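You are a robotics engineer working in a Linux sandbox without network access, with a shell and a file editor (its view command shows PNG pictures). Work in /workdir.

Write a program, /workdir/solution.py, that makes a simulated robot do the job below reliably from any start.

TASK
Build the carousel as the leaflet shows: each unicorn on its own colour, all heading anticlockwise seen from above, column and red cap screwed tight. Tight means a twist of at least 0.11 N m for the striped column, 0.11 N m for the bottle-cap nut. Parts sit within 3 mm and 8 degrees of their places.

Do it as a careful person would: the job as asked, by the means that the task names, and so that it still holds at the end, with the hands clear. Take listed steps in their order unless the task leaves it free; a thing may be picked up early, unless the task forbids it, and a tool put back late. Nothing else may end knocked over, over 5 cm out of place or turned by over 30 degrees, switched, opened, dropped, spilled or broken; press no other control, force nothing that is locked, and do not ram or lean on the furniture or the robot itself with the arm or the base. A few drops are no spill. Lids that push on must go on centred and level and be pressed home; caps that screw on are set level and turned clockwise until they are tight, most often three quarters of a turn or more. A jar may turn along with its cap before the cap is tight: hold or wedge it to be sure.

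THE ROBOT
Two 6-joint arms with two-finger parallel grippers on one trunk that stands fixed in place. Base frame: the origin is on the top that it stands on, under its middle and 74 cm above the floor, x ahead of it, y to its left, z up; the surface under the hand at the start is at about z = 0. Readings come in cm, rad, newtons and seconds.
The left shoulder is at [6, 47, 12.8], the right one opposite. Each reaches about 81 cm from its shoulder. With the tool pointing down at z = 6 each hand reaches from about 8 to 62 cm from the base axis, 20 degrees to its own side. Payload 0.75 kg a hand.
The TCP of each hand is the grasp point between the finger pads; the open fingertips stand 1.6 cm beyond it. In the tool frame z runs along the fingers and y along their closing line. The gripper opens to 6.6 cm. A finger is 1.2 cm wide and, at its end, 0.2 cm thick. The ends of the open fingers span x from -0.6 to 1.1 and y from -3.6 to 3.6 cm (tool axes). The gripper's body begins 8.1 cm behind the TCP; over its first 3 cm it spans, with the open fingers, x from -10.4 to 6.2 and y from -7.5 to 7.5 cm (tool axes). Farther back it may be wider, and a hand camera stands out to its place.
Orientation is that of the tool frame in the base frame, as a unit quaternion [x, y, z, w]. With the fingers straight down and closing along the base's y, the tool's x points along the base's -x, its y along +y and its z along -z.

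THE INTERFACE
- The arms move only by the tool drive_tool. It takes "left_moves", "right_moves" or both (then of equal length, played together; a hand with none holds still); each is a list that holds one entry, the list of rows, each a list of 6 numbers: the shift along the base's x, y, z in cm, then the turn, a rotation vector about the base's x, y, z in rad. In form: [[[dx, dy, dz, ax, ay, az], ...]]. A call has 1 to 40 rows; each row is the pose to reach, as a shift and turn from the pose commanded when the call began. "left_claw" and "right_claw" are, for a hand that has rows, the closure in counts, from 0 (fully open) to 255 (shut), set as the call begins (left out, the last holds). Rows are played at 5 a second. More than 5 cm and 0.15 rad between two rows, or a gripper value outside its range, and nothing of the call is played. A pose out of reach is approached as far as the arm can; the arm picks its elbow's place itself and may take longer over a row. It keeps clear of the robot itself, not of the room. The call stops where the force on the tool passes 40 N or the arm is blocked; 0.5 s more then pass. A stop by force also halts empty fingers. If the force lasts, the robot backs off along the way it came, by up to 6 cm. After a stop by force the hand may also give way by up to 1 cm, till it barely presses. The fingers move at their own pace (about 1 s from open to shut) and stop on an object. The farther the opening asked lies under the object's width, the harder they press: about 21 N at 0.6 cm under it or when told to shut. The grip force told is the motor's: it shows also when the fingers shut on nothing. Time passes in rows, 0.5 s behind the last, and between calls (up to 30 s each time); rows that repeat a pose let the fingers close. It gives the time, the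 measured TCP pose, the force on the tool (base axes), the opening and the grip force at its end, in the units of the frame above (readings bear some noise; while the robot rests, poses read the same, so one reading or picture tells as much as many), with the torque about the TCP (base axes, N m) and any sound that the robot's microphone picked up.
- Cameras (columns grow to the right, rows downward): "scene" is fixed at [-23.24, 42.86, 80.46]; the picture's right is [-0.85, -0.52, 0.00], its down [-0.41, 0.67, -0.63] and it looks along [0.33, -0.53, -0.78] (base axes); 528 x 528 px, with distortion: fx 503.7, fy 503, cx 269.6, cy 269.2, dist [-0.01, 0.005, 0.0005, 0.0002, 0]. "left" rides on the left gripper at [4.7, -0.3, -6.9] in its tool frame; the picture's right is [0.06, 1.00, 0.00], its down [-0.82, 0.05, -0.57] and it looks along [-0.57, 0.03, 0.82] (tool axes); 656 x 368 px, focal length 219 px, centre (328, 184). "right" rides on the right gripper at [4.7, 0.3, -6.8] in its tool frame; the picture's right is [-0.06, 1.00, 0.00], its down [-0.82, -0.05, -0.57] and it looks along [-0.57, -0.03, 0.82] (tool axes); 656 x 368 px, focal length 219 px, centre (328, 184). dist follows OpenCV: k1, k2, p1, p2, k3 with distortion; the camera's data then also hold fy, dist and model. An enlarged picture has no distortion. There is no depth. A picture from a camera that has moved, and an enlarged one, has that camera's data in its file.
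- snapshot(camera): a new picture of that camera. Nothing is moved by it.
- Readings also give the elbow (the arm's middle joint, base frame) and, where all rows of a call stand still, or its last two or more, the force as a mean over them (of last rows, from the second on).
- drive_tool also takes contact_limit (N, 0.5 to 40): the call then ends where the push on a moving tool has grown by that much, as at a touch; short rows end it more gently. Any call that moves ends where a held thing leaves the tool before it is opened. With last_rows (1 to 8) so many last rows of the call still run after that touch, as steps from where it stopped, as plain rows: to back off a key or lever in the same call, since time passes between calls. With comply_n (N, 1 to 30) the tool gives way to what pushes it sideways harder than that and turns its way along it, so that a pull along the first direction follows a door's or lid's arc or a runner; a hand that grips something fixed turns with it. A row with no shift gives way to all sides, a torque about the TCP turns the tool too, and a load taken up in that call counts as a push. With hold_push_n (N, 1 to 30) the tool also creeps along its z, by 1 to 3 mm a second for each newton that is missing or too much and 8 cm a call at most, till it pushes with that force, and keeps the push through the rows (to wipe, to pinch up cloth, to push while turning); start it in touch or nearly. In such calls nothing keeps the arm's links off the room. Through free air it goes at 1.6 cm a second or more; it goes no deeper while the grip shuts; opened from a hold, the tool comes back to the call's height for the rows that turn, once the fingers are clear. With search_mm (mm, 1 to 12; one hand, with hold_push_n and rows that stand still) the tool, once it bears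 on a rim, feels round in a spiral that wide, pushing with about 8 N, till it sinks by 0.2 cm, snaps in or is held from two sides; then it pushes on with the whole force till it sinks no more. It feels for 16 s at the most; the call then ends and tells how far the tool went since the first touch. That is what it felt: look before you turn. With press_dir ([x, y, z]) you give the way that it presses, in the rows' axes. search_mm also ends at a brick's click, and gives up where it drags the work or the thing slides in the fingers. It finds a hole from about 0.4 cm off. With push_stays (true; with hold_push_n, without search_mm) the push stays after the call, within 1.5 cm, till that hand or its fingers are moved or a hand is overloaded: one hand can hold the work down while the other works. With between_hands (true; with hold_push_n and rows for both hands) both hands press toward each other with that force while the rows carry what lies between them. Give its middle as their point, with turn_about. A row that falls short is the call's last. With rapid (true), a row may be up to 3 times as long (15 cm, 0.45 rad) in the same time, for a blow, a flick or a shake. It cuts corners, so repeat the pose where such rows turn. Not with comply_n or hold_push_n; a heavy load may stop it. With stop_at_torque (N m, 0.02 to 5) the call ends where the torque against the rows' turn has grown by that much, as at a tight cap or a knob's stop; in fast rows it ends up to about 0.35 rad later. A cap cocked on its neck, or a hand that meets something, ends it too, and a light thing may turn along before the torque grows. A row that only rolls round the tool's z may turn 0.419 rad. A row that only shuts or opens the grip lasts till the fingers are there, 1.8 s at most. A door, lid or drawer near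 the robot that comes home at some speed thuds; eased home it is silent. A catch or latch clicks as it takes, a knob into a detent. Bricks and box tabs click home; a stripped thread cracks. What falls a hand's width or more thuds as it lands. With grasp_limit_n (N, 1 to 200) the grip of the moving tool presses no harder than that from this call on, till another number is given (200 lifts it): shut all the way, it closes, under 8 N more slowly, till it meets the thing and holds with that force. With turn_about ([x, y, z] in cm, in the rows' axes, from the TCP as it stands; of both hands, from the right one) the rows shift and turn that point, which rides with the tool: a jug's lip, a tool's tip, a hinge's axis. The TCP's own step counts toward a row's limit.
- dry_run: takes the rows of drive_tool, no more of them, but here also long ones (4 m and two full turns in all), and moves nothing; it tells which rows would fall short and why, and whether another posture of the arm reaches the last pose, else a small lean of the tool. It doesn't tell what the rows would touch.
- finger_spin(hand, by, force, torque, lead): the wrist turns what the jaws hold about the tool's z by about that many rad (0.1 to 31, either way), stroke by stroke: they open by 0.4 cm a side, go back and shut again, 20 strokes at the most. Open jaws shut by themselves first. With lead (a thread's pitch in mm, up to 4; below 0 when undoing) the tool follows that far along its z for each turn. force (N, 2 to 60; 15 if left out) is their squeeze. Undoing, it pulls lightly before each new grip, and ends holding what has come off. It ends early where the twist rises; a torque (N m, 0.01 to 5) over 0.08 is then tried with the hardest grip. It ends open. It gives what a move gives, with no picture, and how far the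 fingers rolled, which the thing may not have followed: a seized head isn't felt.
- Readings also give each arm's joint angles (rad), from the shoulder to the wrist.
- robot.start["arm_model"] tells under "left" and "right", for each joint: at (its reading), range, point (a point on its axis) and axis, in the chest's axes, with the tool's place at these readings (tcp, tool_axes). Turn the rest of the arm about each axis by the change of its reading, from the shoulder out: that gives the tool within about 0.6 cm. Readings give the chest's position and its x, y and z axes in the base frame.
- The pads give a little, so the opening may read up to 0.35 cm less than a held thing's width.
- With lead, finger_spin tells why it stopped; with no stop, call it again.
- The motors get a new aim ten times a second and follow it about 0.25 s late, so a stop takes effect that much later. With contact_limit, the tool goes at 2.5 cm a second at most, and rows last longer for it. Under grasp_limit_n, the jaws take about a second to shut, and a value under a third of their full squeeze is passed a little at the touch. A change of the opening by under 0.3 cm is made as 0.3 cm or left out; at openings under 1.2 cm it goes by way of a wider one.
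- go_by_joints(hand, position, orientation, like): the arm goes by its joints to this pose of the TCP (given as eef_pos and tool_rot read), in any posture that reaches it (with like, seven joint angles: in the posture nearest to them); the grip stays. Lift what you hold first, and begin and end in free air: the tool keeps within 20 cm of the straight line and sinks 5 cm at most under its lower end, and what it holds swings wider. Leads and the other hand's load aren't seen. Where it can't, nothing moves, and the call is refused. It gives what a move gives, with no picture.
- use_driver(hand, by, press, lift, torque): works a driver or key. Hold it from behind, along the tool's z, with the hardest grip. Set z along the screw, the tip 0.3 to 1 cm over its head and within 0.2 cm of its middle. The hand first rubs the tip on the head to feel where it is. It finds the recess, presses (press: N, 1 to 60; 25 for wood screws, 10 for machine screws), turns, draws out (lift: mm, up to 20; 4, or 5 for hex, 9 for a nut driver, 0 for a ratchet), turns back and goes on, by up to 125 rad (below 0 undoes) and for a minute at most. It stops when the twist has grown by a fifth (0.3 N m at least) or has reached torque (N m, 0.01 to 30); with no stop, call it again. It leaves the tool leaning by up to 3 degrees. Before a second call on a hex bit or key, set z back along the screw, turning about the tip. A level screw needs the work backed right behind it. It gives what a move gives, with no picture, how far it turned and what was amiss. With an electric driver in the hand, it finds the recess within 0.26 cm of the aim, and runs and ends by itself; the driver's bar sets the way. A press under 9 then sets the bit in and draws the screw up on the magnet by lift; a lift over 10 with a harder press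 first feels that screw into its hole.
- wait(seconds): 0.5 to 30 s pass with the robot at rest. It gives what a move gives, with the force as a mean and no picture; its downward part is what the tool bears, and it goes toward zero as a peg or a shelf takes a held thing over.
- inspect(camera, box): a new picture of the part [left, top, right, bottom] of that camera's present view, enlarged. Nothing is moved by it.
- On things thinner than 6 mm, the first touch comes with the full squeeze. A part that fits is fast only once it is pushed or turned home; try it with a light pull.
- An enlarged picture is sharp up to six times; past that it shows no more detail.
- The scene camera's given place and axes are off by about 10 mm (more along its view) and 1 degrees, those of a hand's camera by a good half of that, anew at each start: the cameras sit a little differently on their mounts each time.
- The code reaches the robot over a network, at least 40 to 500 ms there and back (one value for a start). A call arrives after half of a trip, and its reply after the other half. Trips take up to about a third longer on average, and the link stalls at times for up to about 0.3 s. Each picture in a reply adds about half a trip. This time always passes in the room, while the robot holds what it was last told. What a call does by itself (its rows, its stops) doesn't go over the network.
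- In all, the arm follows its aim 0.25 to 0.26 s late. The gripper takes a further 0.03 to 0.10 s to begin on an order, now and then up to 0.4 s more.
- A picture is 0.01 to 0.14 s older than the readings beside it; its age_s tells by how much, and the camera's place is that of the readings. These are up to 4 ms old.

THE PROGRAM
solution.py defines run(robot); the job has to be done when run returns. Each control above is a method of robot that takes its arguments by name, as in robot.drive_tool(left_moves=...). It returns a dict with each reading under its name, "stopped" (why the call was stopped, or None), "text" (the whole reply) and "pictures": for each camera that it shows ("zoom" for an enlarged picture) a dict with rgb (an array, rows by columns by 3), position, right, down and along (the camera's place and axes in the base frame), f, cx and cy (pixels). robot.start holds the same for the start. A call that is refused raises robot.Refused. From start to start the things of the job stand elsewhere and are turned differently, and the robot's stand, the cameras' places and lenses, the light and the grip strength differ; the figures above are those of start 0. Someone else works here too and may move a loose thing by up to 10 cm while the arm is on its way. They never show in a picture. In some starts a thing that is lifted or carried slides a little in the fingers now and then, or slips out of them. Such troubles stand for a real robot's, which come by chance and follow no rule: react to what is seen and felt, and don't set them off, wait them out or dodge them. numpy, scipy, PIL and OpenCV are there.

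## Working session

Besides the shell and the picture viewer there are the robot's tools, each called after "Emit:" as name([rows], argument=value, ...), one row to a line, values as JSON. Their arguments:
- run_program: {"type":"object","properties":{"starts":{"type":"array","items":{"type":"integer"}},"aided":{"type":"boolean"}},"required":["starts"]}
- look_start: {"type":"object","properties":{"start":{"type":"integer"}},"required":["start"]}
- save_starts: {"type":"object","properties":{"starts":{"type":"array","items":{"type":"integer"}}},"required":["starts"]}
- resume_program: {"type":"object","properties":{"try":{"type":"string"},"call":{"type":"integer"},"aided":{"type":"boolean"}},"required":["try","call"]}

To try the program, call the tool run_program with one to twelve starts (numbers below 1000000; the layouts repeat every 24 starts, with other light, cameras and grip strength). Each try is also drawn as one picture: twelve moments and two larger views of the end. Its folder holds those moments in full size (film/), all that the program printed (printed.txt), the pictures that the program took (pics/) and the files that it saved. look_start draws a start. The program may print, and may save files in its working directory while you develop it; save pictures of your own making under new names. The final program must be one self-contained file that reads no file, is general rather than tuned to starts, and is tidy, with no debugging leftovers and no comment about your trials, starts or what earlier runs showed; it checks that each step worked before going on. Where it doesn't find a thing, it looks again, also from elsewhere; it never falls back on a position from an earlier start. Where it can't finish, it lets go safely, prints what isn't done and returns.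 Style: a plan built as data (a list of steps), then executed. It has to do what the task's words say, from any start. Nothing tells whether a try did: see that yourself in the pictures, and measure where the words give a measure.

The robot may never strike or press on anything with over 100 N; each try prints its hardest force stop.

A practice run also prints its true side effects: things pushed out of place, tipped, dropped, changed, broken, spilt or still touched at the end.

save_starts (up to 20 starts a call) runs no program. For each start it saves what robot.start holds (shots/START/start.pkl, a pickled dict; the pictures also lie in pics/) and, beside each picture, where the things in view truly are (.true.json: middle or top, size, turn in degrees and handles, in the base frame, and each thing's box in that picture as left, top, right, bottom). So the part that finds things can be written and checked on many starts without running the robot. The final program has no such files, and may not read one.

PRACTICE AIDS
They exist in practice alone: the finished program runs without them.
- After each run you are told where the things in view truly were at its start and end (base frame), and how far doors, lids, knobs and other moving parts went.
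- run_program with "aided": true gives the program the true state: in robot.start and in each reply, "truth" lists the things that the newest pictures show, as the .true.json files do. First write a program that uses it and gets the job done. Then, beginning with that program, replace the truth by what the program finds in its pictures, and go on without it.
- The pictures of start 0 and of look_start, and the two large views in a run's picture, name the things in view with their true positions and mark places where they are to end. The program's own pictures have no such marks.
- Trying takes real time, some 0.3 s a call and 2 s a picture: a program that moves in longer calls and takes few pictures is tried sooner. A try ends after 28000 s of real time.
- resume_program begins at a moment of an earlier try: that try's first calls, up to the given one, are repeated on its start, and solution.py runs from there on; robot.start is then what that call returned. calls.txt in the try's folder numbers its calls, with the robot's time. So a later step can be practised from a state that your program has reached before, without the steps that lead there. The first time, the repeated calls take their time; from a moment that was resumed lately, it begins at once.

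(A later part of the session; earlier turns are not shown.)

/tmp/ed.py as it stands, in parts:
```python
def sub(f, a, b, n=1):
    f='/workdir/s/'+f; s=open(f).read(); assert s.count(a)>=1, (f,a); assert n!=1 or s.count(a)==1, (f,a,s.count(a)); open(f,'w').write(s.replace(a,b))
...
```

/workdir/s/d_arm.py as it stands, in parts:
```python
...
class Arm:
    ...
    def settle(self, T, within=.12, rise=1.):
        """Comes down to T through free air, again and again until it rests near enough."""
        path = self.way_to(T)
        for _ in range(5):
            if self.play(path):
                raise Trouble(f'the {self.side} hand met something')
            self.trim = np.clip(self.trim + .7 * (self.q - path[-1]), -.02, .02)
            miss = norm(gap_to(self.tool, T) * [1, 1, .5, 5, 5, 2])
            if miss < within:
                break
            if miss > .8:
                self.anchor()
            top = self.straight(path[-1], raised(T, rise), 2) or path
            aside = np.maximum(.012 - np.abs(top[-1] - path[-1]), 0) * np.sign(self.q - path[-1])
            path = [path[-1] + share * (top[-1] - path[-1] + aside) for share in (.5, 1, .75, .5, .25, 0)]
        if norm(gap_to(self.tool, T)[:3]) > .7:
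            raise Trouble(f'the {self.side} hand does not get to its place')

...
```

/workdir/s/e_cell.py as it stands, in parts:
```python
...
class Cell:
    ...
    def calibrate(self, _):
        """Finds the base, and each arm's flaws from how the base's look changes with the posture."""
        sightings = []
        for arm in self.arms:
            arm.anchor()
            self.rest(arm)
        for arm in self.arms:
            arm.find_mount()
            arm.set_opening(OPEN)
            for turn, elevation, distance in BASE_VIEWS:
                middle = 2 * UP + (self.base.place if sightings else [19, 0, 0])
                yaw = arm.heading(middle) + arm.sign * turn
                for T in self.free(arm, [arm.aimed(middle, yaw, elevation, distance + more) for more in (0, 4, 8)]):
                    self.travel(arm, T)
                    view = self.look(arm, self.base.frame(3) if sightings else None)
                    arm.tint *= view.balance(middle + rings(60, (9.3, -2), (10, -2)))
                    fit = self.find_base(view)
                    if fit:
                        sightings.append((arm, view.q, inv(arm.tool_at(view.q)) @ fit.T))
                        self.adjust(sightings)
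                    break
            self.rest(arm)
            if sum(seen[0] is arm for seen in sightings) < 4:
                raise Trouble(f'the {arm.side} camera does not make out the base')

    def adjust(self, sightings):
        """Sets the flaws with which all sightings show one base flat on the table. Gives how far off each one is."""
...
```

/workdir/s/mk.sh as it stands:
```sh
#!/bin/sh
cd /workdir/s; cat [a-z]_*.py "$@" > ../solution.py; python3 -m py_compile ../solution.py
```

```bash
cd /workdir; for r in 062_start124 062_start130 058_start109; do grep -B12 -A14 "PRINT Trouble: the left hand does not" runs/$r/log.txt | cut -c1-200; echo; done
```

```text
933 c439 insert [-0.02, 0.12, 0.22] [-0.0, 0.2, 60.0] F [0.0, -1.3, 1.5] M [0.06, -0.09, -0.03] open 2.43
944 c443 watch [20.1, 14.9, 20.7] [0.02, -0.76, -0.65]
944 c444 register True 1x[#104 sh 0.77 sup 202 d [-0.03, 0.01, -0.05] [0.1, -0.0, 0.1]]
944 c444 fit_seated 0.67 [0.04, 0.0, 0.02] [0.9, -0.8, 0.0]
944 c444 check_seat canopy 1x[#104 sh 0.67 sup 141 d [0.04, 0.0, 0.02] [0.9, -0.8, 0.0]] [20.24, -1.5, 13.31] yaw 13.9 tilt [-0.4, 0.4]  base 
944 c444 == cap on the stud
944 c445 choose 3.8 left cap
949 c447 refit cap 1x[#105 sh 0.93 sup 58 d [0.21, 0.04, 0.64] [-3.7, -1.9, -0.0]]
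954 c450 settle n1 [0.02, -0.05, 0.09] [-0.2, -0.2, -0.0]
954 c451 refit cap 1x[#106 sh 0.97 sup 62 d [-0.0, 0.01, -0.03] [-2.9, 1.9, -0.1]]
962 c458 settle n7 [0.01, -0.15, 1.89] [0.9, -1.1, -0.7] q [1.29, -0.52, 2.72, -0.01, 0.88, -0.53]
962 c458 take FAILED the left hand does not get to its place 
962 c458 PRINT Trouble: the left hand does not get to its place.
962 c458 == recover
972 c464 search canopy 1 [0.81, 0.8] [19.88, -1.49, 13.25] yaw -0.0 tilt [-0.2, 0.1] 
976 c466 search cap 1 [0.78, 0.61] [10.21, 33.13, 0.65] yaw 0.0 tilt [-1.3, -0.8] 
976 c467 clears_itself NO [10.4, 33.1, 2.6] [-0.48, 0.05, -0.88]
976 c468 clears_itself NO [10.4, 33.0, 2.6] [-0.47, 0.12, -0.88]
976 c469 clears_itself NO [10.4, 33.1, 2.6] [-0.48, -0.02, -0.88]
976 c470 choose 2.4 left cap
984 c473 refit cap 3x[#109 sh 0.95 sup 70 d [0.31, -0.82, 0.05] [-0.9, 0.3, -0.0]]
989 c476 settle n1 [0.2, -0.1, 0.1] [-0.5, -0.4, -0.1]
989 c477 refit cap 1x[#110 sh 0.93 sup 69 d [0.04, -0.02, -0.05] [-0.7, 0.3, -0.0]]
992 c478 settle n1 [0.08, -0.08, 0.09] [-0.1, 0.0, -0.1]
994 c479 take left cap grip [0.74, -0.0, 1.94] [-0.5, 0.0, -0.87] F [0.6, 1.9, -0.7] M [-0.08, -0.08, 0.01] open 2.93
996 c481 check_load 1x[#111 sh 1.00 sup 45 d [0.0, -0.0, 0.07] [0.1, -0.7, -0.0]] part [10.26, 32.28, 4.92] yaw 0.3 tilt [0.1, 0.4] 
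1004 c484 check_load 1x[#112 sh 0.98 sup 43 d [-0.01, 0.0, 0.02] [0.0, -0.2, -0.0]] part [19.95, -1.44, 20.3] yaw 119.9 tilt [-0.1, 0.1] 

922 c439 clears_itself NO [20.3, 36.3, 1.7] [-0.07, -0.01, -1.0]
922 c440 clears_itself NO [20.4, 36.3, 1.7] [0.3, 0.11, -0.95]
922 c441 clears_itself NO [20.3, 36.3, 1.7] [-0.1, 0.01, -1.0]
922 c442 clears_itself NO [20.4, 36.3, 1.7] [0.31, 0.14, -0.94]
922 c443 clears_itself NO [20.3, 36.3, 1.7] [-0.12, 0.04, -0.99]
922 c444 clears_itself NO [20.3, 36.3, 1.7] [-0.15, 0.07, -0.99]
922 c445 choose 3.1 left cap
930 c447 refit cap 1x[#104 sh 0.94 sup 69 d [-0.34, 0.01, 0.54] [-12.1, 3.6, 0.0]]
936 c450 settle n1 [0.1, -0.19, 0.16] [-0.2, -0.2, -0.1]
936 c451 refit cap 1x[#105 sh 0.91 sup 68 d [0.06, -0.04, 0.02] [-0.5, 0.7, 0.0]]
941 c456 settle n5 [0.06, -0.07, 1.06] [0.2, -0.8, -0.9] q [0.81, -0.53, 2.79, -0.29, 0.72, 0.82]
941 c456 take FAILED the left hand does not get to its place 
941 c456 PRINT Trouble: the left hand does not get to its place.
941 c456 == recover
952 c462 search canopy 1 [0.82, 0.82] [21.24, -2.58, 13.21] yaw 0.0 tilt [-0.2, 0.0] 
956 c464 search cap 1 [0.74, 0.75] [20.07, 36.66, 0.62] yaw 0.0 tilt [-1.1, 0.3] 
956 c465 clears_itself NO [20.0, 36.6, 2.6] [0.13, -0.24, -0.96]
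956 c466 clears_itself NO [20.0, 36.6, 2.6] [0.16, -0.22, -0.96]
956 c467 clears_itself NO [20.0, 36.6, 2.6] [-0.04, -0.26, -0.97]
956 c468 clears_itself NO [20.1, 36.6, 2.6] [0.24, -0.14, -0.96]
956 c469 clears_itself NO [20.0, 36.6, 2.6] [-0.08, -0.24, -0.97]
956 c470 clears_itself NO [20.1, 36.7, 2.6] [0.22, 0.16, -0.96]
956 c471 clears_itself NO [20.0, 36.6, 2.6] [-0.11, -0.23, -0.97]
956 c472 clears_itself NO [20.1, 36.7, 2.6] [0.19, 0.19, -0.96]
956 c473 clears_itself NO [20.0, 36.6, 2.6] [-0.14, -0.21, -0.97]
956 c474 clears_itself NO [20.0, 36.7, 2.6] [0.16, 0.21, -0.96]
956 c475 clears_itself NO [20.0, 36.6, 2.6] [-0.17, -0.18, -0.97]

645 c253 watch [14.6, -8.4, 17.6] [0.32, 0.26, -0.91]
645 c254 register True 1x[#60 sh 0.92 sup 333 d [0.08, -0.27, -0.28] [-0.7, 0.1, -2.3]]
645 c254 fit_seated 0.88 [0.01, -0.01, 0.06] [-0.3, 0.1, 1.4]
645 c254 check_seat green unicorn 1x[#60 sh 0.88 sup 99 d [0.01, -0.01, 0.06] [-0.3, 0.1, 1.4]] [23.27, -1.69, 4.6] yaw 81.1 tilt [-0.1, 0.4]  base 
645 c254 == second unicorn on its colour
645 c255 choose 3.1 left yellow unicorn
653 c258 refit yellow unicorn 1x[#61 sh 0.77 sup 113 d [0.06, 0.12, 0.33] [0.2, 1.5, 0.7]]
664 c262 settle n2 [-0.04, 0.07, 0.08] [-0.1, -0.2, 0.1]
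664 c263 refit yellow unicorn 1x[#62 sh 0.78 sup 126 d [-0.02, 0.03, 0.17] [-0.2, 0.2, -0.1]]
667 c264 settle n1 [-0.0, -0.01, 0.16] [-0.1, 0.0, -0.2]
669 c265 take left yellow unicorn grip [-1.55, 0.0, 4.61] [0.45, -0.0, -0.89] F [-1.2, -1.6, 0.1] M [-0.1, -0.07, -0.03] open 0.23
687 c269 settle n1 [0.12, -0.03, 0.71] [-0.5, -0.3, -0.1]
687 c269 PRINT Trouble: the left hand does not get to its place.
687 c269 == recover
701 c275 search deck 1 [0.87, 0.36] [17.65, -0.75, 4.26] yaw -152.5 tilt [-0.1, 0.1] 
714 c278 settle n1 [0.02, -0.03, -0.24] [0.1, -0.2, 0.1]
720 c279 watch [18.1, -15.1, 13.7] [0.03, 0.8, -0.6]
720 c280 register True 1x[#64 sh 0.91 sup 155 d [-0.07, 0.01, 0.18] [0.3, -0.1, -0.3]]
720 c281 register True 1x[#65 sh 0.84 sup 257 d [0.37, 0.22, 0.07] [0.3, -0.0, -0.3]]
720 c281 measure 1x[#64,65 sh 0.76 sup 229 d [-0.09, -0.01, 0.07] [0.1, -0.1, 0.2]] off [0.16, 0.01, 1.68] [-0.2, -0.1, 0.3]
729 c284 settle n3 [-0.01, -0.06, 0.13] [-0.4, -0.0, -0.1]
729 c284 line_up 
734 c285 press_to True to -0.29 at 0.29 F [-7.1, 17.5, -2.9] M [-0.27, -0.01, 0.17] open 0.23
734 c286 register True 1x[#66 sh 0.91 sup 167 d [-0.02, 0.06, -0.01] [-0.1, 0.1, 0.3]]
734 c286 gets_home True off [-0.01, -0.08, 0.29] [-0.1, -0.0, -0.2]
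734 c286 insert [-0.01, -0.08, 0.29] [-0.1, -0.0, -0.2] F [-7.1, 17.5, -2.9] M [-0.27, -0.01, 0.17] open 0.23
748 c291 turn_deck deck [17.59, -0.67, 4.46] yaw -77.5 tilt [-0.2, -0.1] h -0.27 F [1.5, -2.6, 0.6] M [-0.3, -0.21, 0.08] open 0.23
```

```bash
cd /workdir; cat > /tmp/e2.py <<'EOF'
exec(open('/tmp/ed.py').read())
sub('d_arm.py', """            if miss < within:
                break
""", """            if miss < within:
                return
""")
sub('e_cell.py', "        sightings = []\n", "        sightings, offs = [], []\n")
sub('e_cell.py', "                        self.adjust(sightings)\n", "                        offs = self.adjust(sightings)\n")
sub('e_cell.py', """            if sum(seen[0] is arm for seen in sightings) < 4:
""", """            own = [off for off, seen in zip(offs, sightings) if seen[0] is arm]
            if len(own) < 4 or np.median(own) > 6:
""")
EOF
python /tmp/e2.py; cd s; ./mk.sh dev.py; cd ../w; cat mock.py | head -80; cat mock_more.py
```

```text
"""logic test: ideal robot, ideal sight"""
import os,sys,pickle,glob,json,random
k=int(sys.argv[1]); RATE=float(sys.argv[2]) if len(sys.argv)>2 else 0
os.makedirs(f'/workdir/w/mock/{k}',exist_ok=True); os.chdir(f'/workdir/w/mock/{k}')
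for f in sorted(glob.glob('/workdir/s/[a-z]_*.py')): exec(compile(open(f).read(),f,'exec'))
random.seed(k)
L={}
for f in glob.glob(f'/workdir/shots/{k}/**/*.true.json',recursive=True):
    D=json.load(open(f))
    for x in (D if isinstance(D,list) else D.get('things',D)): L[x['name']]=x
TN={'spacer':'spacer','cap':'nut','deck':'carousel deck','canopy':'striped canopy','column':'column','base':'carousel base'}
def true_pose(part):
    t=[x for n,x in L.items() if (TN.get(part.name) or part.colour+' carousel') in n]
    if not t: print('layout incomplete',part.name); os._exit(0)
    t=t[0]; return yawed(t['yaw']-90*(part.name=='deck'),np.array(t['centre'])-[0,0,t['size'][2]/2])
class Mock:
    class Refused(Exception): pass
    def __init__(s):
        s.start=pickle.load(open(f'/workdir/shots/{k}/start.pkl','rb')); s.r={a:b for a,b in s.start.items() if a not in('pictures','truth')}
        s.arms={h:Arm(s,s.r,h) for h in('left','right')}; s.cmd={h:a.q for h,a in s.arms.items()}; s.turned=0
        for a in s.arms.values(): a.limits=np.array(s.start['arm_model'][a.side]['range'])[JOINTS]
    def rest(s,h):
        a=s.arms[h]; q=s.cmd[h]+a.droop(s.cmd[h])[0]; j=np.zeros(7); j[JOINTS]=q; T=a.chain(q)[0]
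        s.r[h+'_joint angles']=j.tolist(); s.r[h+'_eef_pos']=T[:3,3].tolist()
        M=np.eye(4)
        for i in range(2):
            p,R=moved(M,a.pivots[i]),cv2.Rodrigues(M[:3,:3]@a.axes[i]*(q[i]-a.zero[i]))[0]; M=pose(p-R@p,R)@M
        s.r[h+'_elbow']=moved(M,a.pivots[2]).tolist()
    def reply(s,dt,**m):
        s.r['time']+=dt; return dict(dict(s.r,stopped=None,text='',pictures={}),**m)
    def go_by_joints(s,hand,position,orientation,like):
        a=s.arms[hand]; q=a.solve(pose(position,Rotation.from_quat(orientation).as_matrix()),np.array(like)[JOINTS]); s.cmd[hand]=s.cmd[hand] if q is None else q; s.rest(hand); return s.reply(1)
    def drive_tool(s,stop_at_torque=None,**k):
        h='left' if 'left_moves' in k else 'right'; a=s.arms[h]; rows=np.array(k[h+'_moves'][0]); T0=P=a.chain(s.cmd[h])[0]; stop=None
        Ts=[pose(T0[:3,3]+r[:3],pose(turn=r[3:])[:3,:3]@T0[:3,:3]) for r in rows]
        for A,B in zip([T0]+Ts,Ts):
            g=gap_to(A,B); roll=abs(unit(g[3:])@A[:3,2])>.999
            if norm(g[:3])>5 or norm(g[3:])>(.419 if roll else .15): raise s.Refused(f'row too long {g}')
        if stop_at_torque:
            s.turned+=1
            if s.turned%2==0: Ts=Ts[:len(Ts)//2]; stop='torque'
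        for T in Ts:
            q=a.solve(T,s.cmd[h])
            if q is None: print('row out of reach',r2(s.cmd[h]),[f.name for f in traceback.extract_stack()[-9:-4]]); continue
            s.cmd[h]=q
        s.rest(h)
        if h+'_claw' in k:
            o=6.6*(1-k[h+'_claw']/255); tool=a.tool
            near=[p for p in CELL[0].parts if p.T is not None and p.distance(moved(inv(p.T),moved(tool,[[.3,0,1]])))[0]<.3]
            s.r[h+'_opening']=round(max([o]+[p.width-.1 for p in near]),2)
        s.r[h+'_wrist_torque']=(-.25*a.tool[:3,2]).tolist()
        return s.reply(len(Ts)*.2+.8,stopped=stop)
    def dry_run(s,**k): return dict(text='every row is in reach',stopped=None)
    def snapshot(s,camera,box=None):
        a=s.arms[camera]; T=a.tool@a.lens.T
        p=dict(rgb=np.full((368,656,3),100,np.uint8),f=219,cx=328,cy=184,position=T[:3,3],right=T[:3,0],down=T[:3,1],along=T[:3,2])
        return s.reply(.5,pictures={camera:p,'zoom':p})
    inspect=snapshot
class Fit:
    def __init__(s,views,outline,guess,slack,reach=.6):
        for v in views: outline(v.eye(guess))
        s.T,s.share,s.support,s.sought,s.merit,s.spread=guess,.9,100,110,90,np.zeros(6)+.01
_bf=best_fit
def best_fit(*a,**k):
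    f=_bf(*a,**k)
    if random.random()<RATE: f.share=.1
    return f
def _search(self,views,part,low,high):
    T=part.T if part.T is not None else true_pose(part)
    return (.8,.8,T) if (T[:2,3]>low).all() and (T[:2,3]<high).all() else (0,0,None)
Cell.search=_search
def _fb(self,view):
    f=Fit([],None,true_pose(self.base),None); return f
Cell.find_base=_fb
Arm.find_mount=lambda s:1.
if os.path.exists('/workdir/w/mock_more.py'): exec(open('/workdir/w/mock_more.py').read())
exec(compile(open('/workdir/s/dev.py').read(),'/workdir/s/dev.py','exec'))
def save(r): pass
run(Mock())
_travel=Cell.travel
def _travel2(self,arm,T,opening=None):
    try: return _travel(self,arm,T,opening)
    except Trouble as t:
        room=self.gauge(arm,opening or arm.opening)
        print('TRAVEL',sys._getframe(2).f_code.co_name,sys._getframe(3).f_code.co_name,arm.load and arm.load.name,r2(arm.tool[:3,3],1),r2(arm.tool[:3,2]),r2(arm.q),'room %.2f'%room(arm.tool),'->',r2(T[:3,3],1),r2(T[:3,2]),r2(arm.solve(T)) if arm.solve(T) is not None else None,'room %.2f'%room(T), 'other',r2(self.other(arm).tool[:3,3],0))
        if os.environ.get('STOP'): os._exit(0)
        raise
Cell.travel=_travel2
if os.environ.get('DBG'):
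    def _travel3(self,arm,T,opening=None):
        try: return _travel(self,arm,T,opening)
        except Trouble as t:
            room=self.gauge(arm,opening or arm.opening); q=arm.q; end=arm.tool
            print('base',show(self.base.T),'tool',r2(end[:3,3]),r2(end[:3,0]),r2(end[:3,2]),arm.opening)
            for far in (2,4,8,13):
                for way in (UP,*unit(ring(6)+.6*UP)):
                    p=arm.solve(shifted(end,far*way),q)
                    if p is not None: print(far,r2(way,1),r2([room(arm.tool_at(x)) for x in np.linspace(q,p,4)],1),r2([room(arm.tool_at(x)) for x in np.linspace(p,arm.solve(T),14)],1))
            os._exit(0)
    Cell.travel=_travel3
_lean=Job.leaning; _n=[0]
def _lean2(s,parts):
    _lean(s,parts); _n[0]+=1
    return parts if _n[0]==1 else []
Job.leaning=_lean2
_vo=Cell.views_of
def _vo2(s,arm,middle,radius,ways):
    r=_vo(s,arm,middle,radius,ways)
    if len(r)<len(ways):
        for yaw,el,di in ways:
            T=arm.aimed(middle,yaw,el,di,20); print('VIEWS',sys._getframe(1).f_code.co_name,arm.side,r2(middle),round(yaw),r2(s.gauge(arm,OPEN)(T)),arm.solve(T) is not None)
    return r
Cell.views_of=_vo2
```

```bash
cd /workdir/w; time python mock.py 7 0.03 | tail
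```

```text
883 c417 s16 The carousel is built.
883 c417 s16 wall 58 peak MB 152
real	0m58.501s
user	0m58.338s
sys	0m0.207s
```

Emit:
run_program(starts=[128,131,132,133,134,135,136,137,138,139,140,141])

```text
start 128: the program ran to its end; ended at 1084 s after 514 calls; force stops 0; side effects: none; picture: runs/063_start128/film.png
truly, at the start (base frame, cm): carousel base middle [17.2, -5.9, 3.8], turned -168.0 degrees; wooden spacer middle [0.3, 12.9, 1.3], turned 92.0 degrees; carousel deck middle [0.9, -29.8, 1.6], turned 51.0 degrees; pink carousel unicorn middle [9.3, 23.7, 4.2], turned -89.0 degrees; yellow carousel unicorn middle [3.3, 23.6, 4.2], turned -89.0 degrees; green carousel unicorn middle [15.3, 23.8, 4.2], turned -89.0 degrees; blue carousel unicorn middle [9.4, 14.7, 4.2], turned -89.0 degrees; purple carousel unicorn middle [15.4, 14.8, 4.2], turned -89.0 degrees; striped canopy middle [25.4, -35.1, 2.8], turned -23.0 degrees; striped column middle [23.5, 14.9, 6.8], turned 91.0 degrees; bottle-cap nut middle [23.6, 28.2, 1.3], turned 48.0 degrees; carousel leaflet middle [43.1, 2.2, 13.3], turned -87.0 degrees; canopy board middle [13.5, -25.5, 0.3], turned -90.0 degrees; rider board middle [14.0, 19.3, 1.1], turned -89.0 degrees
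truly, at the end (base frame, cm): carousel base middle [17.1, -5.5, 3.8], turned -166.0 degrees; carousel deck middle [17.3, -5.5, 5.4], turned 2.0 degrees; pink carousel unicorn middle [17.4, -11.1, 8.3], turned 2.0 degrees; yellow carousel unicorn middle [22.3, -7.0, 8.3], turned 74.0 degrees; green carousel unicorn middle [20.4, -0.9, 8.3], turned 146.0 degrees; blue carousel unicorn middle [13.6, -0.9, 8.3], turned -142.0 degrees; purple carousel unicorn middle [11.7, -7.5, 8.3], turned -70.0 degrees; striped canopy middle [17.1, -5.6, 15.6], turned 59.0 degrees; striped column middle [17.1, -5.5, 12.7], turned 62.0 degrees; bottle-cap nut middle [17.1, -5.5, 18.7], turned -99.0 degrees; canopy board middle [13.5, -25.5, 0.3], turned -90.0 degrees; rider board middle [14.0, 19.7, 1.1], turned -89.0 degrees; carousel leaflet middle [43.1, 2.2, 13.3], turned -87.0 degrees
1084 c514 s16 The carousel is built.
1084 c514 s16 wall 1426 peak MB 169

start 131: the program ran to its end; ended at 1170 s after 535 calls; force stops 0; side effects: none; picture: runs/063_start131/film.png
truly, at the start (base frame, cm): carousel base middle [18.6, -2.9, 3.8], turned -25.0 degrees; wooden spacer middle [3.7, 16.3, 1.3], turned 130.0 degrees; carousel deck middle [3.0, -24.3, 1.6], turned -92.0 degrees; pink carousel unicorn middle [7.9, 24.0, 4.2], turned -90.0 degrees; yellow carousel unicorn middle [1.9, 24.0, 4.2], turned -90.0 degrees; green carousel unicorn middle [13.9, 24.0, 4.2], turned -90.0 degrees; blue carousel unicorn middle [7.9, 15.0, 4.2], turned -90.0 degrees; purple carousel unicorn middle [13.9, 15.0, 4.2], turned -90.0 degrees; striped canopy middle [22.5, -28.5, 3.0], turned 85.0 degrees; striped column middle [22.0, 15.0, 6.8], turned 90.0 degrees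; bottle-cap nut middle [14.9, 31.8, 0.7], turned -66.0 degrees; carousel leaflet middle [44.7, 8.3, 13.3], turned -81.0 degrees; rider board middle [12.5, 19.5, 1.1], turned -90.0 degrees; canopy board middle [13.8, -27.7, 0.3], turned -95.0 degrees
truly, at the end (base frame, cm): carousel base middle [18.6, -3.2, 3.8], turned -26.0 degrees; carousel deck middle [18.5, -3.3, 5.4], turned -84.0 degrees; pink carousel unicorn middle [12.7, -3.9, 8.3], turned -84.0 degrees; yellow carousel unicorn middle [17.5, -8.5, 8.3], turned -12.0 degrees; green carousel unicorn middle [23.2, -5.9, 8.3], turned 60.0 degrees; blue carousel unicorn middle [22.6, 0.5, 8.3], turned 131.0 degrees; purple carousel unicorn middle [16.1, 2.1, 8.3], turned -156.0 degrees; striped canopy middle [18.5, -3.2, 15.6], turned 84.0 degrees; striped column middle [18.6, -3.2, 12.7], turned 97.0 degrees; bottle-cap nut middle [18.6, -3.2, 18.7], turned 24.0 degrees; canopy board middle [13.8, -27.7, 0.3], turned -95.0 degrees; rider board middle [12.4, 20.2, 1.1], turned -90.0 degrees; carousel leaflet middle [44.7, 8.3, 13.3], turned -81.0 degrees
1169 c535 s16 The carousel is built.
1169 c535 s16 wall 1541 peak MB 171

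start 132: the program ran to its end; ended at 1314 s after 518 calls; force stops 0; side effects: none; picture: runs/063_start132/film.png
truly, at the start (base frame, cm): carousel base middle [20.0, -0.4, 3.8], turned -85.0 degrees; wooden spacer middle [2.5, 18.7, 1.3], turned -38.0 degrees; carousel deck middle [6.0, -28.9, 1.6], turned -3.0 degrees; pink carousel unicorn middle [9.7, 25.8, 4.2], turned -86.0 degrees; yellow carousel unicorn middle [3.8, 25.4, 4.2], turned -86.0 degrees; green carousel unicorn middle [15.7, 26.2, 4.2], turned -86.0 degrees; blue carousel unicorn middle [10.3, 16.8, 4.2], turned -86.0 degrees; purple carousel unicorn middle [16.3, 17.2, 4.2], turned -86.0 degrees; striped canopy middle [22.3, -21.5, 3.0], turned 89.0 degrees; striped column middle [24.4, 17.7, 6.8], turned 94.0 degrees; bottle-cap nut middle [19.9, 27.6, 1.3], turned 0.0 degrees; carousel leaflet middle [42.6, -3.1, 13.3], turned -90.0 degrees; rider board middle [14.6, 21.6, 1.1], turned -86.0 degrees; canopy board middle [13.5, -21.4, 0.3], turned -91.0 degrees
truly, at the end (base frame, cm): carousel base middle [19.9, 0.0, 3.8], turned -85.0 degrees; carousel deck middle [20.0, 0.0, 5.4], turned 18.0 degrees; pink carousel unicorn middle [21.7, -5.3, 8.3], turned 17.0 degrees; yellow carousel unicorn middle [25.3, 0.3, 8.3], turned 90.0 degrees; green carousel unicorn middle [21.7, 5.5, 8.3], turned 162.0 degrees; blue carousel unicorn middle [15.4, 3.2, 8.3], turned -126.0 degrees; purple carousel unicorn middle [15.6, -3.2, 8.3], turned -54.0 degrees; striped canopy middle [19.9, -0.1, 15.6], turned 85.0 degrees; striped column middle [19.9, 0.0, 12.7], turned 89.0 degrees; bottle-cap nut middle [19.9, 0.0, 18.7], turned 153.0 degrees; rider board middle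 [14.7, 21.7, 1.1], turned -86.0 degrees; canopy board middle [13.5, -21.4, 0.3], turned -91.0 degrees; carousel leaflet middle [42.6, -3.1, 13.3], turned -90.0 degrees
1083 c419 s13 Trouble: the cap is not where it was.
1314 c518 s16 The carousel is built.
1314 c518 s16 wall 1655 peak MB 183

start 133: the program ran to its end; ended at 1141 s after 520 calls; force stops 0; side effects: none; picture: runs/063_start133/film.png
truly, at the start (base frame, cm): carousel base middle [17.5, -1.0, 3.8], turned -107.0 degrees; wooden spacer middle [-1.3, 27.8, 1.1], turned 147.0 degrees; carousel deck middle [0.9, -29.6, 1.6], turned -78.0 degrees; pink carousel unicorn middle [8.7, 24.5, 4.2], turned -92.0 degrees; yellow carousel unicorn middle [2.8, 24.7, 4.2], turned -92.0 degrees; green carousel unicorn middle [14.7, 24.3, 4.2], turned -92.0 degrees; blue carousel unicorn middle [8.4, 15.5, 4.2], turned -92.0 degrees; purple carousel unicorn middle [14.4, 15.3, 4.2], turned -92.0 degrees; striped canopy middle [23.2, -27.5, 3.0], turned -171.0 degrees; striped column middle [22.5, 15.0, 6.8], turned 88.0 degrees; bottle-cap nut middle [20.8, 26.8, 1.3], turned -113.0 degrees; carousel leaflet middle [43.4, 4.0, 13.3], turned -91.0 degrees; rider board middle [13.2, 19.8, 1.1], turned -92.0 degrees; canopy board middle [12.5, -23.4, 0.3], turned -85.0 degrees
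truly, at the end (base frame, cm): carousel base middle [17.6, -1.0, 3.8], turned -108.0 degrees; carousel deck middle [17.7, -1.0, 5.4], turned -54.0 degrees; pink carousel unicorn middle [12.9, -4.3, 8.3], turned -54.0 degrees; yellow carousel unicorn middle [19.2, -6.1, 8.3], turned 18.0 degrees; green carousel unicorn middle [23.5, -1.0, 8.3], turned 90.0 degrees; blue carousel unicorn middle [19.3, 4.1, 8.3], turned 162.0 degrees; purple carousel unicorn middle [12.9, 2.5, 8.3], turned -126.0 degrees; striped canopy middle [17.6, -0.9, 15.6], turned 170.0 degrees; striped column middle [17.6, -1.0, 12.7], turned 72.0 degrees; bottle-cap nut middle [17.6, -1.0, 18.7], turned 36.0 degrees; canopy board middle [12.5, -23.4, 0.3], turned -85.0 degrees; rider board middle [13.0, 20.7, 1.1], turned -93.0 degrees; carousel leaflet middle [43.4, 4.0, 13.3], turned -91.0 degrees
1141 c520 s16 The carousel is built.
1141 c520 s16 wall 1594 peak MB 171

start 134: the program ran to its end; ended at 1105 s after 516 calls; force stops 0; side effects: none; picture: runs/063_start134/film.png
truly, at the start (base frame, cm): carousel base middle [19.8, -4.8, 3.8], turned 116.0 degrees; wooden spacer middle [21.6, 9.9, 1.0], turned 61.0 degrees; carousel deck middle [2.0, -29.0, 1.6], turned 25.0 degrees; pink carousel unicorn middle [7.9, 24.0, 4.2], turned -90.0 degrees; yellow carousel unicorn middle [1.9, 24.0, 4.2], turned -90.0 degrees; green carousel unicorn middle [13.9, 24.0, 4.2], turned -90.0 degrees; blue carousel unicorn middle [7.9, 15.0, 4.2], turned -90.0 degrees; purple carousel unicorn middle [13.9, 15.0, 4.2], turned -90.0 degrees; striped canopy middle [26.4, -33.3, 2.8], turned 174.0 degrees; striped column middle [22.0, 15.0, 6.8], turned 90.0 degrees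; bottle-cap nut middle [13.8, 33.2, 0.7], turned -87.0 degrees; carousel leaflet middle [42.8, 0.8, 13.3], turned -89.0 degrees; rider board middle [12.5, 19.5, 1.1], turned -90.0 degrees; canopy board middle [13.5, -25.5, 0.3], turned -90.0 degrees
truly, at the end (base frame, cm): carousel base middle [19.7, -4.8, 3.8], turned 116.0 degrees; carousel deck middle [19.7, -4.7, 5.4], turned 46.0 degrees; pink carousel unicorn middle [23.9, -8.7, 8.3], turned 46.0 degrees; yellow carousel unicorn middle [24.4, -2.2, 8.3], turned 118.0 degrees; green carousel unicorn middle [18.7, 0.6, 8.3], turned -170.0 degrees; blue carousel unicorn middle [14.3, -4.0, 8.3], turned -98.0 degrees; purple carousel unicorn middle [17.2, -9.8, 8.3], turned -26.0 degrees; striped canopy middle [19.7, -4.8, 15.6], turned -144.0 degrees; striped column middle [19.7, -4.8, 12.7], turned 135.0 degrees; bottle-cap nut middle [19.7, -4.8, 18.7], turned 151.0 degrees; canopy board middle [13.5, -25.5, 0.3], turned -90.0 degrees; rider board middle [12.5, 19.9, 1.1], turned -90.0 degrees; carousel leaflet middle [42.8, 0.8, 13.3], turned -89.0 degrees
1105 c516 s16 The carousel is built.
1105 c516 s16 wall 1556 peak MB 170

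start 135: the program ran to its end; ended at 1154 s after 492 calls; force stops 0; side effects: none; picture: runs/063_start135/film.png
truly, at the start (base frame, cm): carousel base middle [16.0, 4.0, 3.8], turned 81.0 degrees; wooden spacer middle [0.6, 18.6, 1.3], turned -73.0 degrees; carousel deck middle [4.3, -27.8, 1.6], turned 158.0 degrees; pink carousel unicorn middle [5.7, 30.4, 4.2], turned -90.0 degrees; yellow carousel unicorn middle [-0.3, 30.5, 4.2], turned -90.0 degrees; green carousel unicorn middle [11.7, 30.4, 4.2], turned -90.0 degrees; blue carousel unicorn middle [5.6, 21.4, 4.2], turned -90.0 degrees; purple carousel unicorn middle [11.6, 21.4, 4.2], turned -90.0 degrees; striped canopy middle [22.5, -18.6, 3.0], turned -84.0 degrees; striped column middle [19.7, 21.3, 6.8], turned 90.0 degrees; bottle-cap nut middle [21.0, 39.0, 0.7], turned 10.0 degrees; coin chute middle [33.0, -64.5, 4.6], turned 180.0 degrees; carousel leaflet middle [45.6, 12.3, 13.3], turned -101.0 degrees; rider board middle [10.3, 25.9, 1.1], turned -90.0 degrees; canopy board middle [14.1, -22.9, 0.3], turned -90.0 degrees; sorter base middle [31.5, -86.0, 5.1], turned -90.0 degrees
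truly, at the end (base frame, cm): carousel base middle [15.9, 4.0, 3.8], turned 81.0 degrees; carousel deck middle [15.7, 4.0, 5.4], turned -153.0 degrees; pink carousel unicorn middle [13.2, 9.2, 8.3], turned -153.0 degrees; yellow carousel unicorn middle [10.3, 3.1, 8.3], turned -81.0 degrees; green carousel unicorn middle [14.9, -1.8, 8.3], turned -9.0 degrees; blue carousel unicorn middle [20.6, 1.6, 8.3], turned 63.0 degrees; purple carousel unicorn middle [19.8, 8.0, 8.3], turned 137.0 degrees; striped canopy middle [15.9, 4.1, 15.6], turned -99.0 degrees; striped column middle [15.9, 4.0, 12.7], turned 89.0 degrees; bottle-cap nut middle [15.9, 4.0, 18.7], turned 163.0 degrees; canopy board middle [14.1, -22.9, 0.3], turned -90.0 degrees; rider board middle [10.2, 26.1, 1.1], turned -90.0 degrees; carousel leaflet middle [45.6, 12.3, 13.3], turned -101.0 degrees
1154 c492 s16 The carousel is built.
1154 c492 s16 wall 1472 peak MB 171

start 136: the program ran to its end; ended at 1040 s after 489 calls; force stops 0; side effects: none; picture: runs/063_start136/film.png
truly, at the start (base frame, cm): carousel base middle [16.2, -2.3, 3.8], turned 173.0 degrees; wooden spacer middle [-1.7, 16.7, 1.3], turned 173.0 degrees; carousel deck middle [3.0, -26.3, 1.6], turned 96.0 degrees; pink carousel unicorn middle [7.7, 25.4, 4.2], turned -96.0 degrees; yellow carousel unicorn middle [1.8, 26.0, 4.2], turned -96.0 degrees; green carousel unicorn middle [13.7, 24.8, 4.2], turned -96.0 degrees; blue carousel unicorn middle [6.8, 16.5, 4.2], turned -96.0 degrees; purple carousel unicorn middle [12.8, 15.9, 4.2], turned -96.0 degrees; striped canopy middle [21.7, -26.1, 3.0], turned -165.0 degrees; striped column middle [20.9, 15.1, 6.8], turned 84.0 degrees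; bottle-cap nut middle [18.5, 26.6, 1.3], turned 70.0 degrees; carousel leaflet middle [44.7, -14.7, 13.3], turned -89.0 degrees; rider board middle [11.9, 20.5, 1.1], turned -96.0 degrees; canopy board middle [12.8, -23.1, 0.3], turned -89.0 degrees
truly, at the end (base frame, cm): carousel base middle [16.3, -2.3, 3.8], turned 172.0 degrees; carousel deck middle [16.4, -2.3, 5.4], turned 17.0 degrees; pink carousel unicorn middle [18.0, -7.6, 8.3], turned 17.0 degrees; yellow carousel unicorn middle [21.9, -2.4, 8.3], turned 89.0 degrees; green carousel unicorn middle [18.2, 3.0, 8.3], turned 161.0 degrees; blue carousel unicorn middle [11.9, 1.0, 8.3], turned -128.0 degrees; purple carousel unicorn middle [11.8, -5.5, 8.3], turned -55.0 degrees; striped canopy middle [16.2, -2.3, 15.6], turned -92.0 degrees; striped column middle [16.3, -2.3, 12.7], turned 83.0 degrees; bottle-cap nut middle [16.3, -2.3, 18.7], turned -159.0 degrees; canopy board middle [12.8, -23.1, 0.3], turned -89.0 degrees; rider board middle [11.9, 20.8, 1.1], turned -96.0 degrees; carousel leaflet middle [44.7, -14.7, 13.3], turned -89.0 degrees
1040 c489 s16 The carousel is built.
1040 c489 s16 wall 1406 peak MB 169

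start 137: the program ran to its end; ended at 1079 s after 509 calls; force stops 0; side effects: none; picture: runs/063_start137/film.png
truly, at the start (base frame, cm): carousel base middle [19.4, -2.9, 3.8], turned -129.0 degrees; wooden spacer middle [17.7, 17.5, 1.3], turned 52.0 degrees; carousel deck middle [6.3, -29.3, 1.6], turned -142.0 degrees; pink carousel unicorn middle [8.1, 23.7, 4.2], turned -89.0 degrees; yellow carousel unicorn middle [2.1, 23.6, 4.2], turned -89.0 degrees; green carousel unicorn middle [14.1, 23.7, 4.2], turned -89.0 degrees; blue carousel unicorn middle [8.2, 14.7, 4.2], turned -89.0 degrees; purple carousel unicorn middle [14.2, 14.7, 4.2], turned -89.0 degrees; striped canopy middle [25.0, -33.8, 2.9], turned -89.0 degrees; striped column middle [22.3, 14.8, 6.8], turned 91.0 degrees; bottle-cap nut middle [18.2, 31.1, 0.7], turned 3.0 degrees; carousel leaflet middle [46.3, -4.6, 13.3], turned -92.0 degrees; canopy board middle [14.4, -24.9, 0.3], turned -92.0 degrees; rider board middle [12.7, 19.2, 1.1], turned -89.0 degrees
truly, at the end (base frame, cm): carousel base middle [19.3, -2.7, 3.8], turned -130.0 degrees; carousel deck middle [19.3, -2.8, 5.4], turned -45.0 degrees; pink carousel unicorn middle [15.1, -6.8, 8.3], turned -45.0 degrees; yellow carousel unicorn middle [21.8, -7.7, 8.3], turned 27.0 degrees; green carousel unicorn middle [24.8, -1.9, 8.3], turned 99.0 degrees; blue carousel unicorn middle [20.1, 2.8, 8.3], turned 171.0 degrees; purple carousel unicorn middle [14.1, -0.1, 8.3], turned -117.0 degrees; striped canopy middle [19.2, -2.7, 15.6], turned -21.0 degrees; striped column middle [19.3, -2.7, 12.7], turned 89.0 degrees; bottle-cap nut middle [19.3, -2.7, 18.7], turned -116.0 degrees; canopy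 board middle [14.4, -24.9, 0.3], turned -92.0 degrees; rider board middle [12.5, 20.0, 1.1], turned -89.0 degrees; carousel leaflet middle [46.3, -4.6, 13.3], turned -92.0 degrees
1079 c509 s16 The carousel is built.
1079 c509 s16 wall 1417 peak MB 169

start 138: the program ran to its end; ended at 1082 s after 512 calls; force stops 0; side effects: none; picture: runs/063_start138/film.png
truly, at the start (base frame, cm): carousel base middle [17.9, -0.5, 3.8], turned 178.0 degrees; wooden spacer middle [3.2, 12.2, 1.3], turned -171.0 degrees; carousel deck middle [3.0, -19.5, 1.6], turned -167.0 degrees; pink carousel unicorn middle [6.9, 23.3, 4.2], turned -91.0 degrees; yellow carousel unicorn middle [0.9, 23.5, 4.2], turned -91.0 degrees; green carousel unicorn middle [12.9, 23.2, 4.2], turned -91.0 degrees; blue carousel unicorn middle [6.7, 14.3, 4.2], turned -91.0 degrees; purple carousel unicorn middle [12.7, 14.2, 4.2], turned -91.0 degrees; striped canopy middle [21.1, -25.0, 3.0], turned 91.0 degrees; striped column middle [20.7, 14.0, 6.8], turned 89.0 degrees; bottle-cap nut middle [14.2, 32.5, 0.7], turned 153.0 degrees; carousel leaflet middle [46.8, 2.5, 13.3], turned -75.0 degrees; rider board middle [11.3, 18.7, 1.1], turned -91.0 degrees; canopy board middle [12.3, -25.2, 0.3], turned -89.0 degrees
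truly, at the end (base frame, cm): carousel base middle [17.8, -0.2, 3.8], turned 178.0 degrees; carousel deck middle [17.9, -0.3, 5.4], turned -62.0 degrees; yellow carousel unicorn middle [18.7, -5.5, 8.3], turned 10.0 degrees; green carousel unicorn middle [23.4, -1.0, 8.3], turned 82.0 degrees; blue carousel unicorn middle [20.4, 5.0, 8.3], turned 154.0 degrees; purple carousel unicorn middle [14.0, 3.5, 8.3], turned -134.0 degrees; striped canopy middle [17.7, -0.2, 15.6], turned 67.0 degrees; striped column middle [17.8, -0.2, 12.7], turned 88.0 degrees; bottle-cap nut middle [17.8, -0.2, 18.7], turned -22.0 degrees; canopy board middle [12.3, -25.2, 0.3], turned -89.0 degrees; rider board middle [11.5, 18.7, 1.1], turned -91.0 degrees; carousel leaflet middle [46.8, 2.5, 13.3], turned -75.0 degrees
1082 c512 s16 The carousel is built.
1082 c512 s16 wall 1451 peak MB 169

start 139: the program ran to its end; ended at 1128 s after 485 calls; force stops 0; side effects: none; picture: runs/063_start139/film.png
truly, at the start (base frame, cm): carousel base middle [16.6, -2.6, 3.8], turned -7.0 degrees; wooden spacer middle [2.5, 18.1, 1.3], turned -129.0 degrees; carousel deck middle [1.5, -28.6, 1.6], turned -144.0 degrees; pink carousel unicorn middle [9.8, 24.3, 4.2], turned -91.0 degrees; yellow carousel unicorn middle [3.8, 24.4, 4.2], turned -91.0 degrees; green carousel unicorn middle [15.8, 24.3, 4.2], turned -91.0 degrees; blue carousel unicorn middle [9.7, 15.3, 4.2], turned -91.0 degrees; purple carousel unicorn middle [15.7, 15.3, 4.2], turned -91.0 degrees; striped canopy middle [23.8, -33.4, 2.9], turned -92.0 degrees; striped column middle [23.8, 15.2, 6.8], turned 89.0 degrees; bottle-cap nut middle [14.3, 32.0, 0.7], turned 81.0 degrees; carousel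 leaflet middle [45.7, 3.5, 13.3], turned -86.0 degrees; rider board middle [14.3, 19.8, 1.1], turned -91.0 degrees; canopy board middle [13.2, -26.7, 0.3], turned -90.0 degrees
truly, at the end (base frame, cm): carousel base middle [16.7, -2.6, 3.8], turned -7.0 degrees; carousel deck middle [16.8, -2.6, 5.4], turned -34.0 degrees; yellow carousel unicorn middle [20.0, -6.9, 8.3], turned 38.0 degrees; green carousel unicorn middle [21.7, -0.8, 8.3], turned 110.0 degrees; blue carousel unicorn middle [16.5, 3.0, 8.3], turned -178.0 degrees; striped canopy middle [16.8, -2.7, 15.6], turned -45.0 degrees; striped column middle [16.7, -2.6, 12.7], turned 74.0 degrees; bottle-cap nut middle [16.7, -2.6, 18.7], turned -118.0 degrees; canopy board middle [13.1, -26.7, 0.3], turned -90.0 degrees; rider board middle [14.2, 19.9, 1.1], turned -91.0 degrees; carousel leaflet middle [45.7, 3.5, 13.3], turned -86.0 degrees
1128 c485 s16 The carousel is built.
1128 c485 s16 wall 1533 peak MB 170

start 140: the program ran to its end; ended at 1192 s after 499 calls; force stops 0; side effects: none; picture: runs/063_start140/film.png
truly, at the start (base frame, cm): carousel base middle [18.0, -1.6, 3.8], turned 169.0 degrees; wooden spacer middle [23.5, 16.0, 1.3], turned -106.0 degrees; carousel deck middle [0.5, -24.1, 1.6], turned -176.0 degrees; pink carousel unicorn middle [6.9, 27.1, 4.2], turned -101.0 degrees; yellow carousel unicorn middle [1.0, 28.2, 4.2], turned -101.0 degrees; green carousel unicorn middle [12.8, 26.0, 4.2], turned -101.0 degrees; blue carousel unicorn middle [5.3, 18.3, 4.2], turned -101.0 degrees; purple carousel unicorn middle [11.2, 17.2, 4.2], turned -101.0 degrees; striped canopy middle [19.0, -30.5, 3.0], turned 112.0 degrees; striped column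 middle [19.1, 15.7, 6.8], turned 79.0 degrees; bottle-cap nut middle [19.0, 27.4, 1.3], turned 63.0 degrees; carousel leaflet middle [46.0, -3.3, 13.3], turned -100.0 degrees; canopy board middle [12.1, -24.2, 0.3], turned -84.0 degrees; rider board middle [10.6, 21.9, 1.1], turned -101.0 degrees
truly, at the end (base frame, cm): carousel base middle [17.8, -1.0, 3.8], turned 169.0 degrees; carousel deck middle [17.8, -1.0, 5.4], turned -15.0 degrees; pink carousel unicorn middle [16.4, -6.2, 8.3], turned -15.0 degrees; yellow carousel unicorn middle [22.7, -4.2, 8.3], turned 57.0 degrees; purple carousel unicorn middle [11.9, -1.3, 8.3], turned -87.0 degrees; striped canopy middle [17.8, -1.1, 15.6], turned 117.0 degrees; striped column middle [17.8, -1.0, 12.7], turned 63.0 degrees; bottle-cap nut middle [17.8, -1.0, 18.7], turned -108.0 degrees; canopy board middle [12.1, -24.2, 0.3], turned -84.0 degrees; rider board middle [10.7, 22.1, 1.1], turned -101.0 degrees; carousel leaflet middle [46.0, -3.3, 13.3], turned -100.0 degrees
1192 c499 s16 The carousel is built.
1192 c499 s16 wall 1587 peak MB 170

start 141: the program ran to its end; ended at 1147 s after 539 calls; force stops 0; side effects: none; picture: runs/063_start141/film.png
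truly, at the start (base frame, cm): carousel base middle [16.5, -3.1, 3.8], turned -113.0 degrees; wooden spacer middle [2.5, 20.0, 1.3], turned 81.0 degrees; carousel deck middle [2.4, -27.2, 1.6], turned -158.0 degrees; pink carousel unicorn middle [9.8, 27.9, 4.2], turned -99.0 degrees; yellow carousel unicorn middle [3.8, 28.9, 4.2], turned -99.0 degrees; green carousel unicorn middle [15.7, 27.0, 4.2], turned -99.0 degrees; blue carousel unicorn middle [8.4, 19.0, 4.2], turned -99.0 degrees; purple carousel unicorn middle [14.3, 18.1, 4.2], turned -99.0 degrees; striped canopy middle [23.5, -34.3, 2.8], turned -98.0 degrees; striped column middle [22.3, 16.9, 6.8], turned 81.0 degrees; bottle-cap nut middle [22.1, 28.0, 1.3], turned 106.0 degrees; carousel leaflet middle [43.3, -10.8, 13.3], turned -90.0 degrees; rider board middle [13.6, 22.8, 1.1], turned -99.0 degrees; canopy board middle [12.1, -25.6, 0.3], turned -96.0 degrees
truly, at the end (base frame, cm): carousel base middle [16.3, -2.6, 3.8], turned -112.0 degrees; carousel deck middle [16.3, -2.7, 5.4], turned -64.0 degrees; yellow carousel unicorn middle [17.1, -8.4, 8.3], turned 8.0 degrees; green carousel unicorn middle [21.5, -3.5, 8.3], turned 80.0 degrees; blue carousel unicorn middle [19.0, 2.6, 8.3], turned 152.0 degrees; striped canopy middle [16.2, -2.6, 15.6], turned -69.0 degrees; striped column middle [16.3, -2.6, 12.7], turned 81.0 degrees; bottle-cap nut middle [16.3, -2.6, 18.7], turned 143.0 degrees; rider board middle [13.5, 24.0, 1.1], turned -100.0 degrees; canopy board middle [12.1, -25.6, 0.3], turned -96.0 degrees; carousel leaflet middle [43.3, -10.8, 13.3], turned -90.0 degrees
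1147 c539 s16 The carousel is built.
1147 c539 s16 wall 1630 peak MB 171
```

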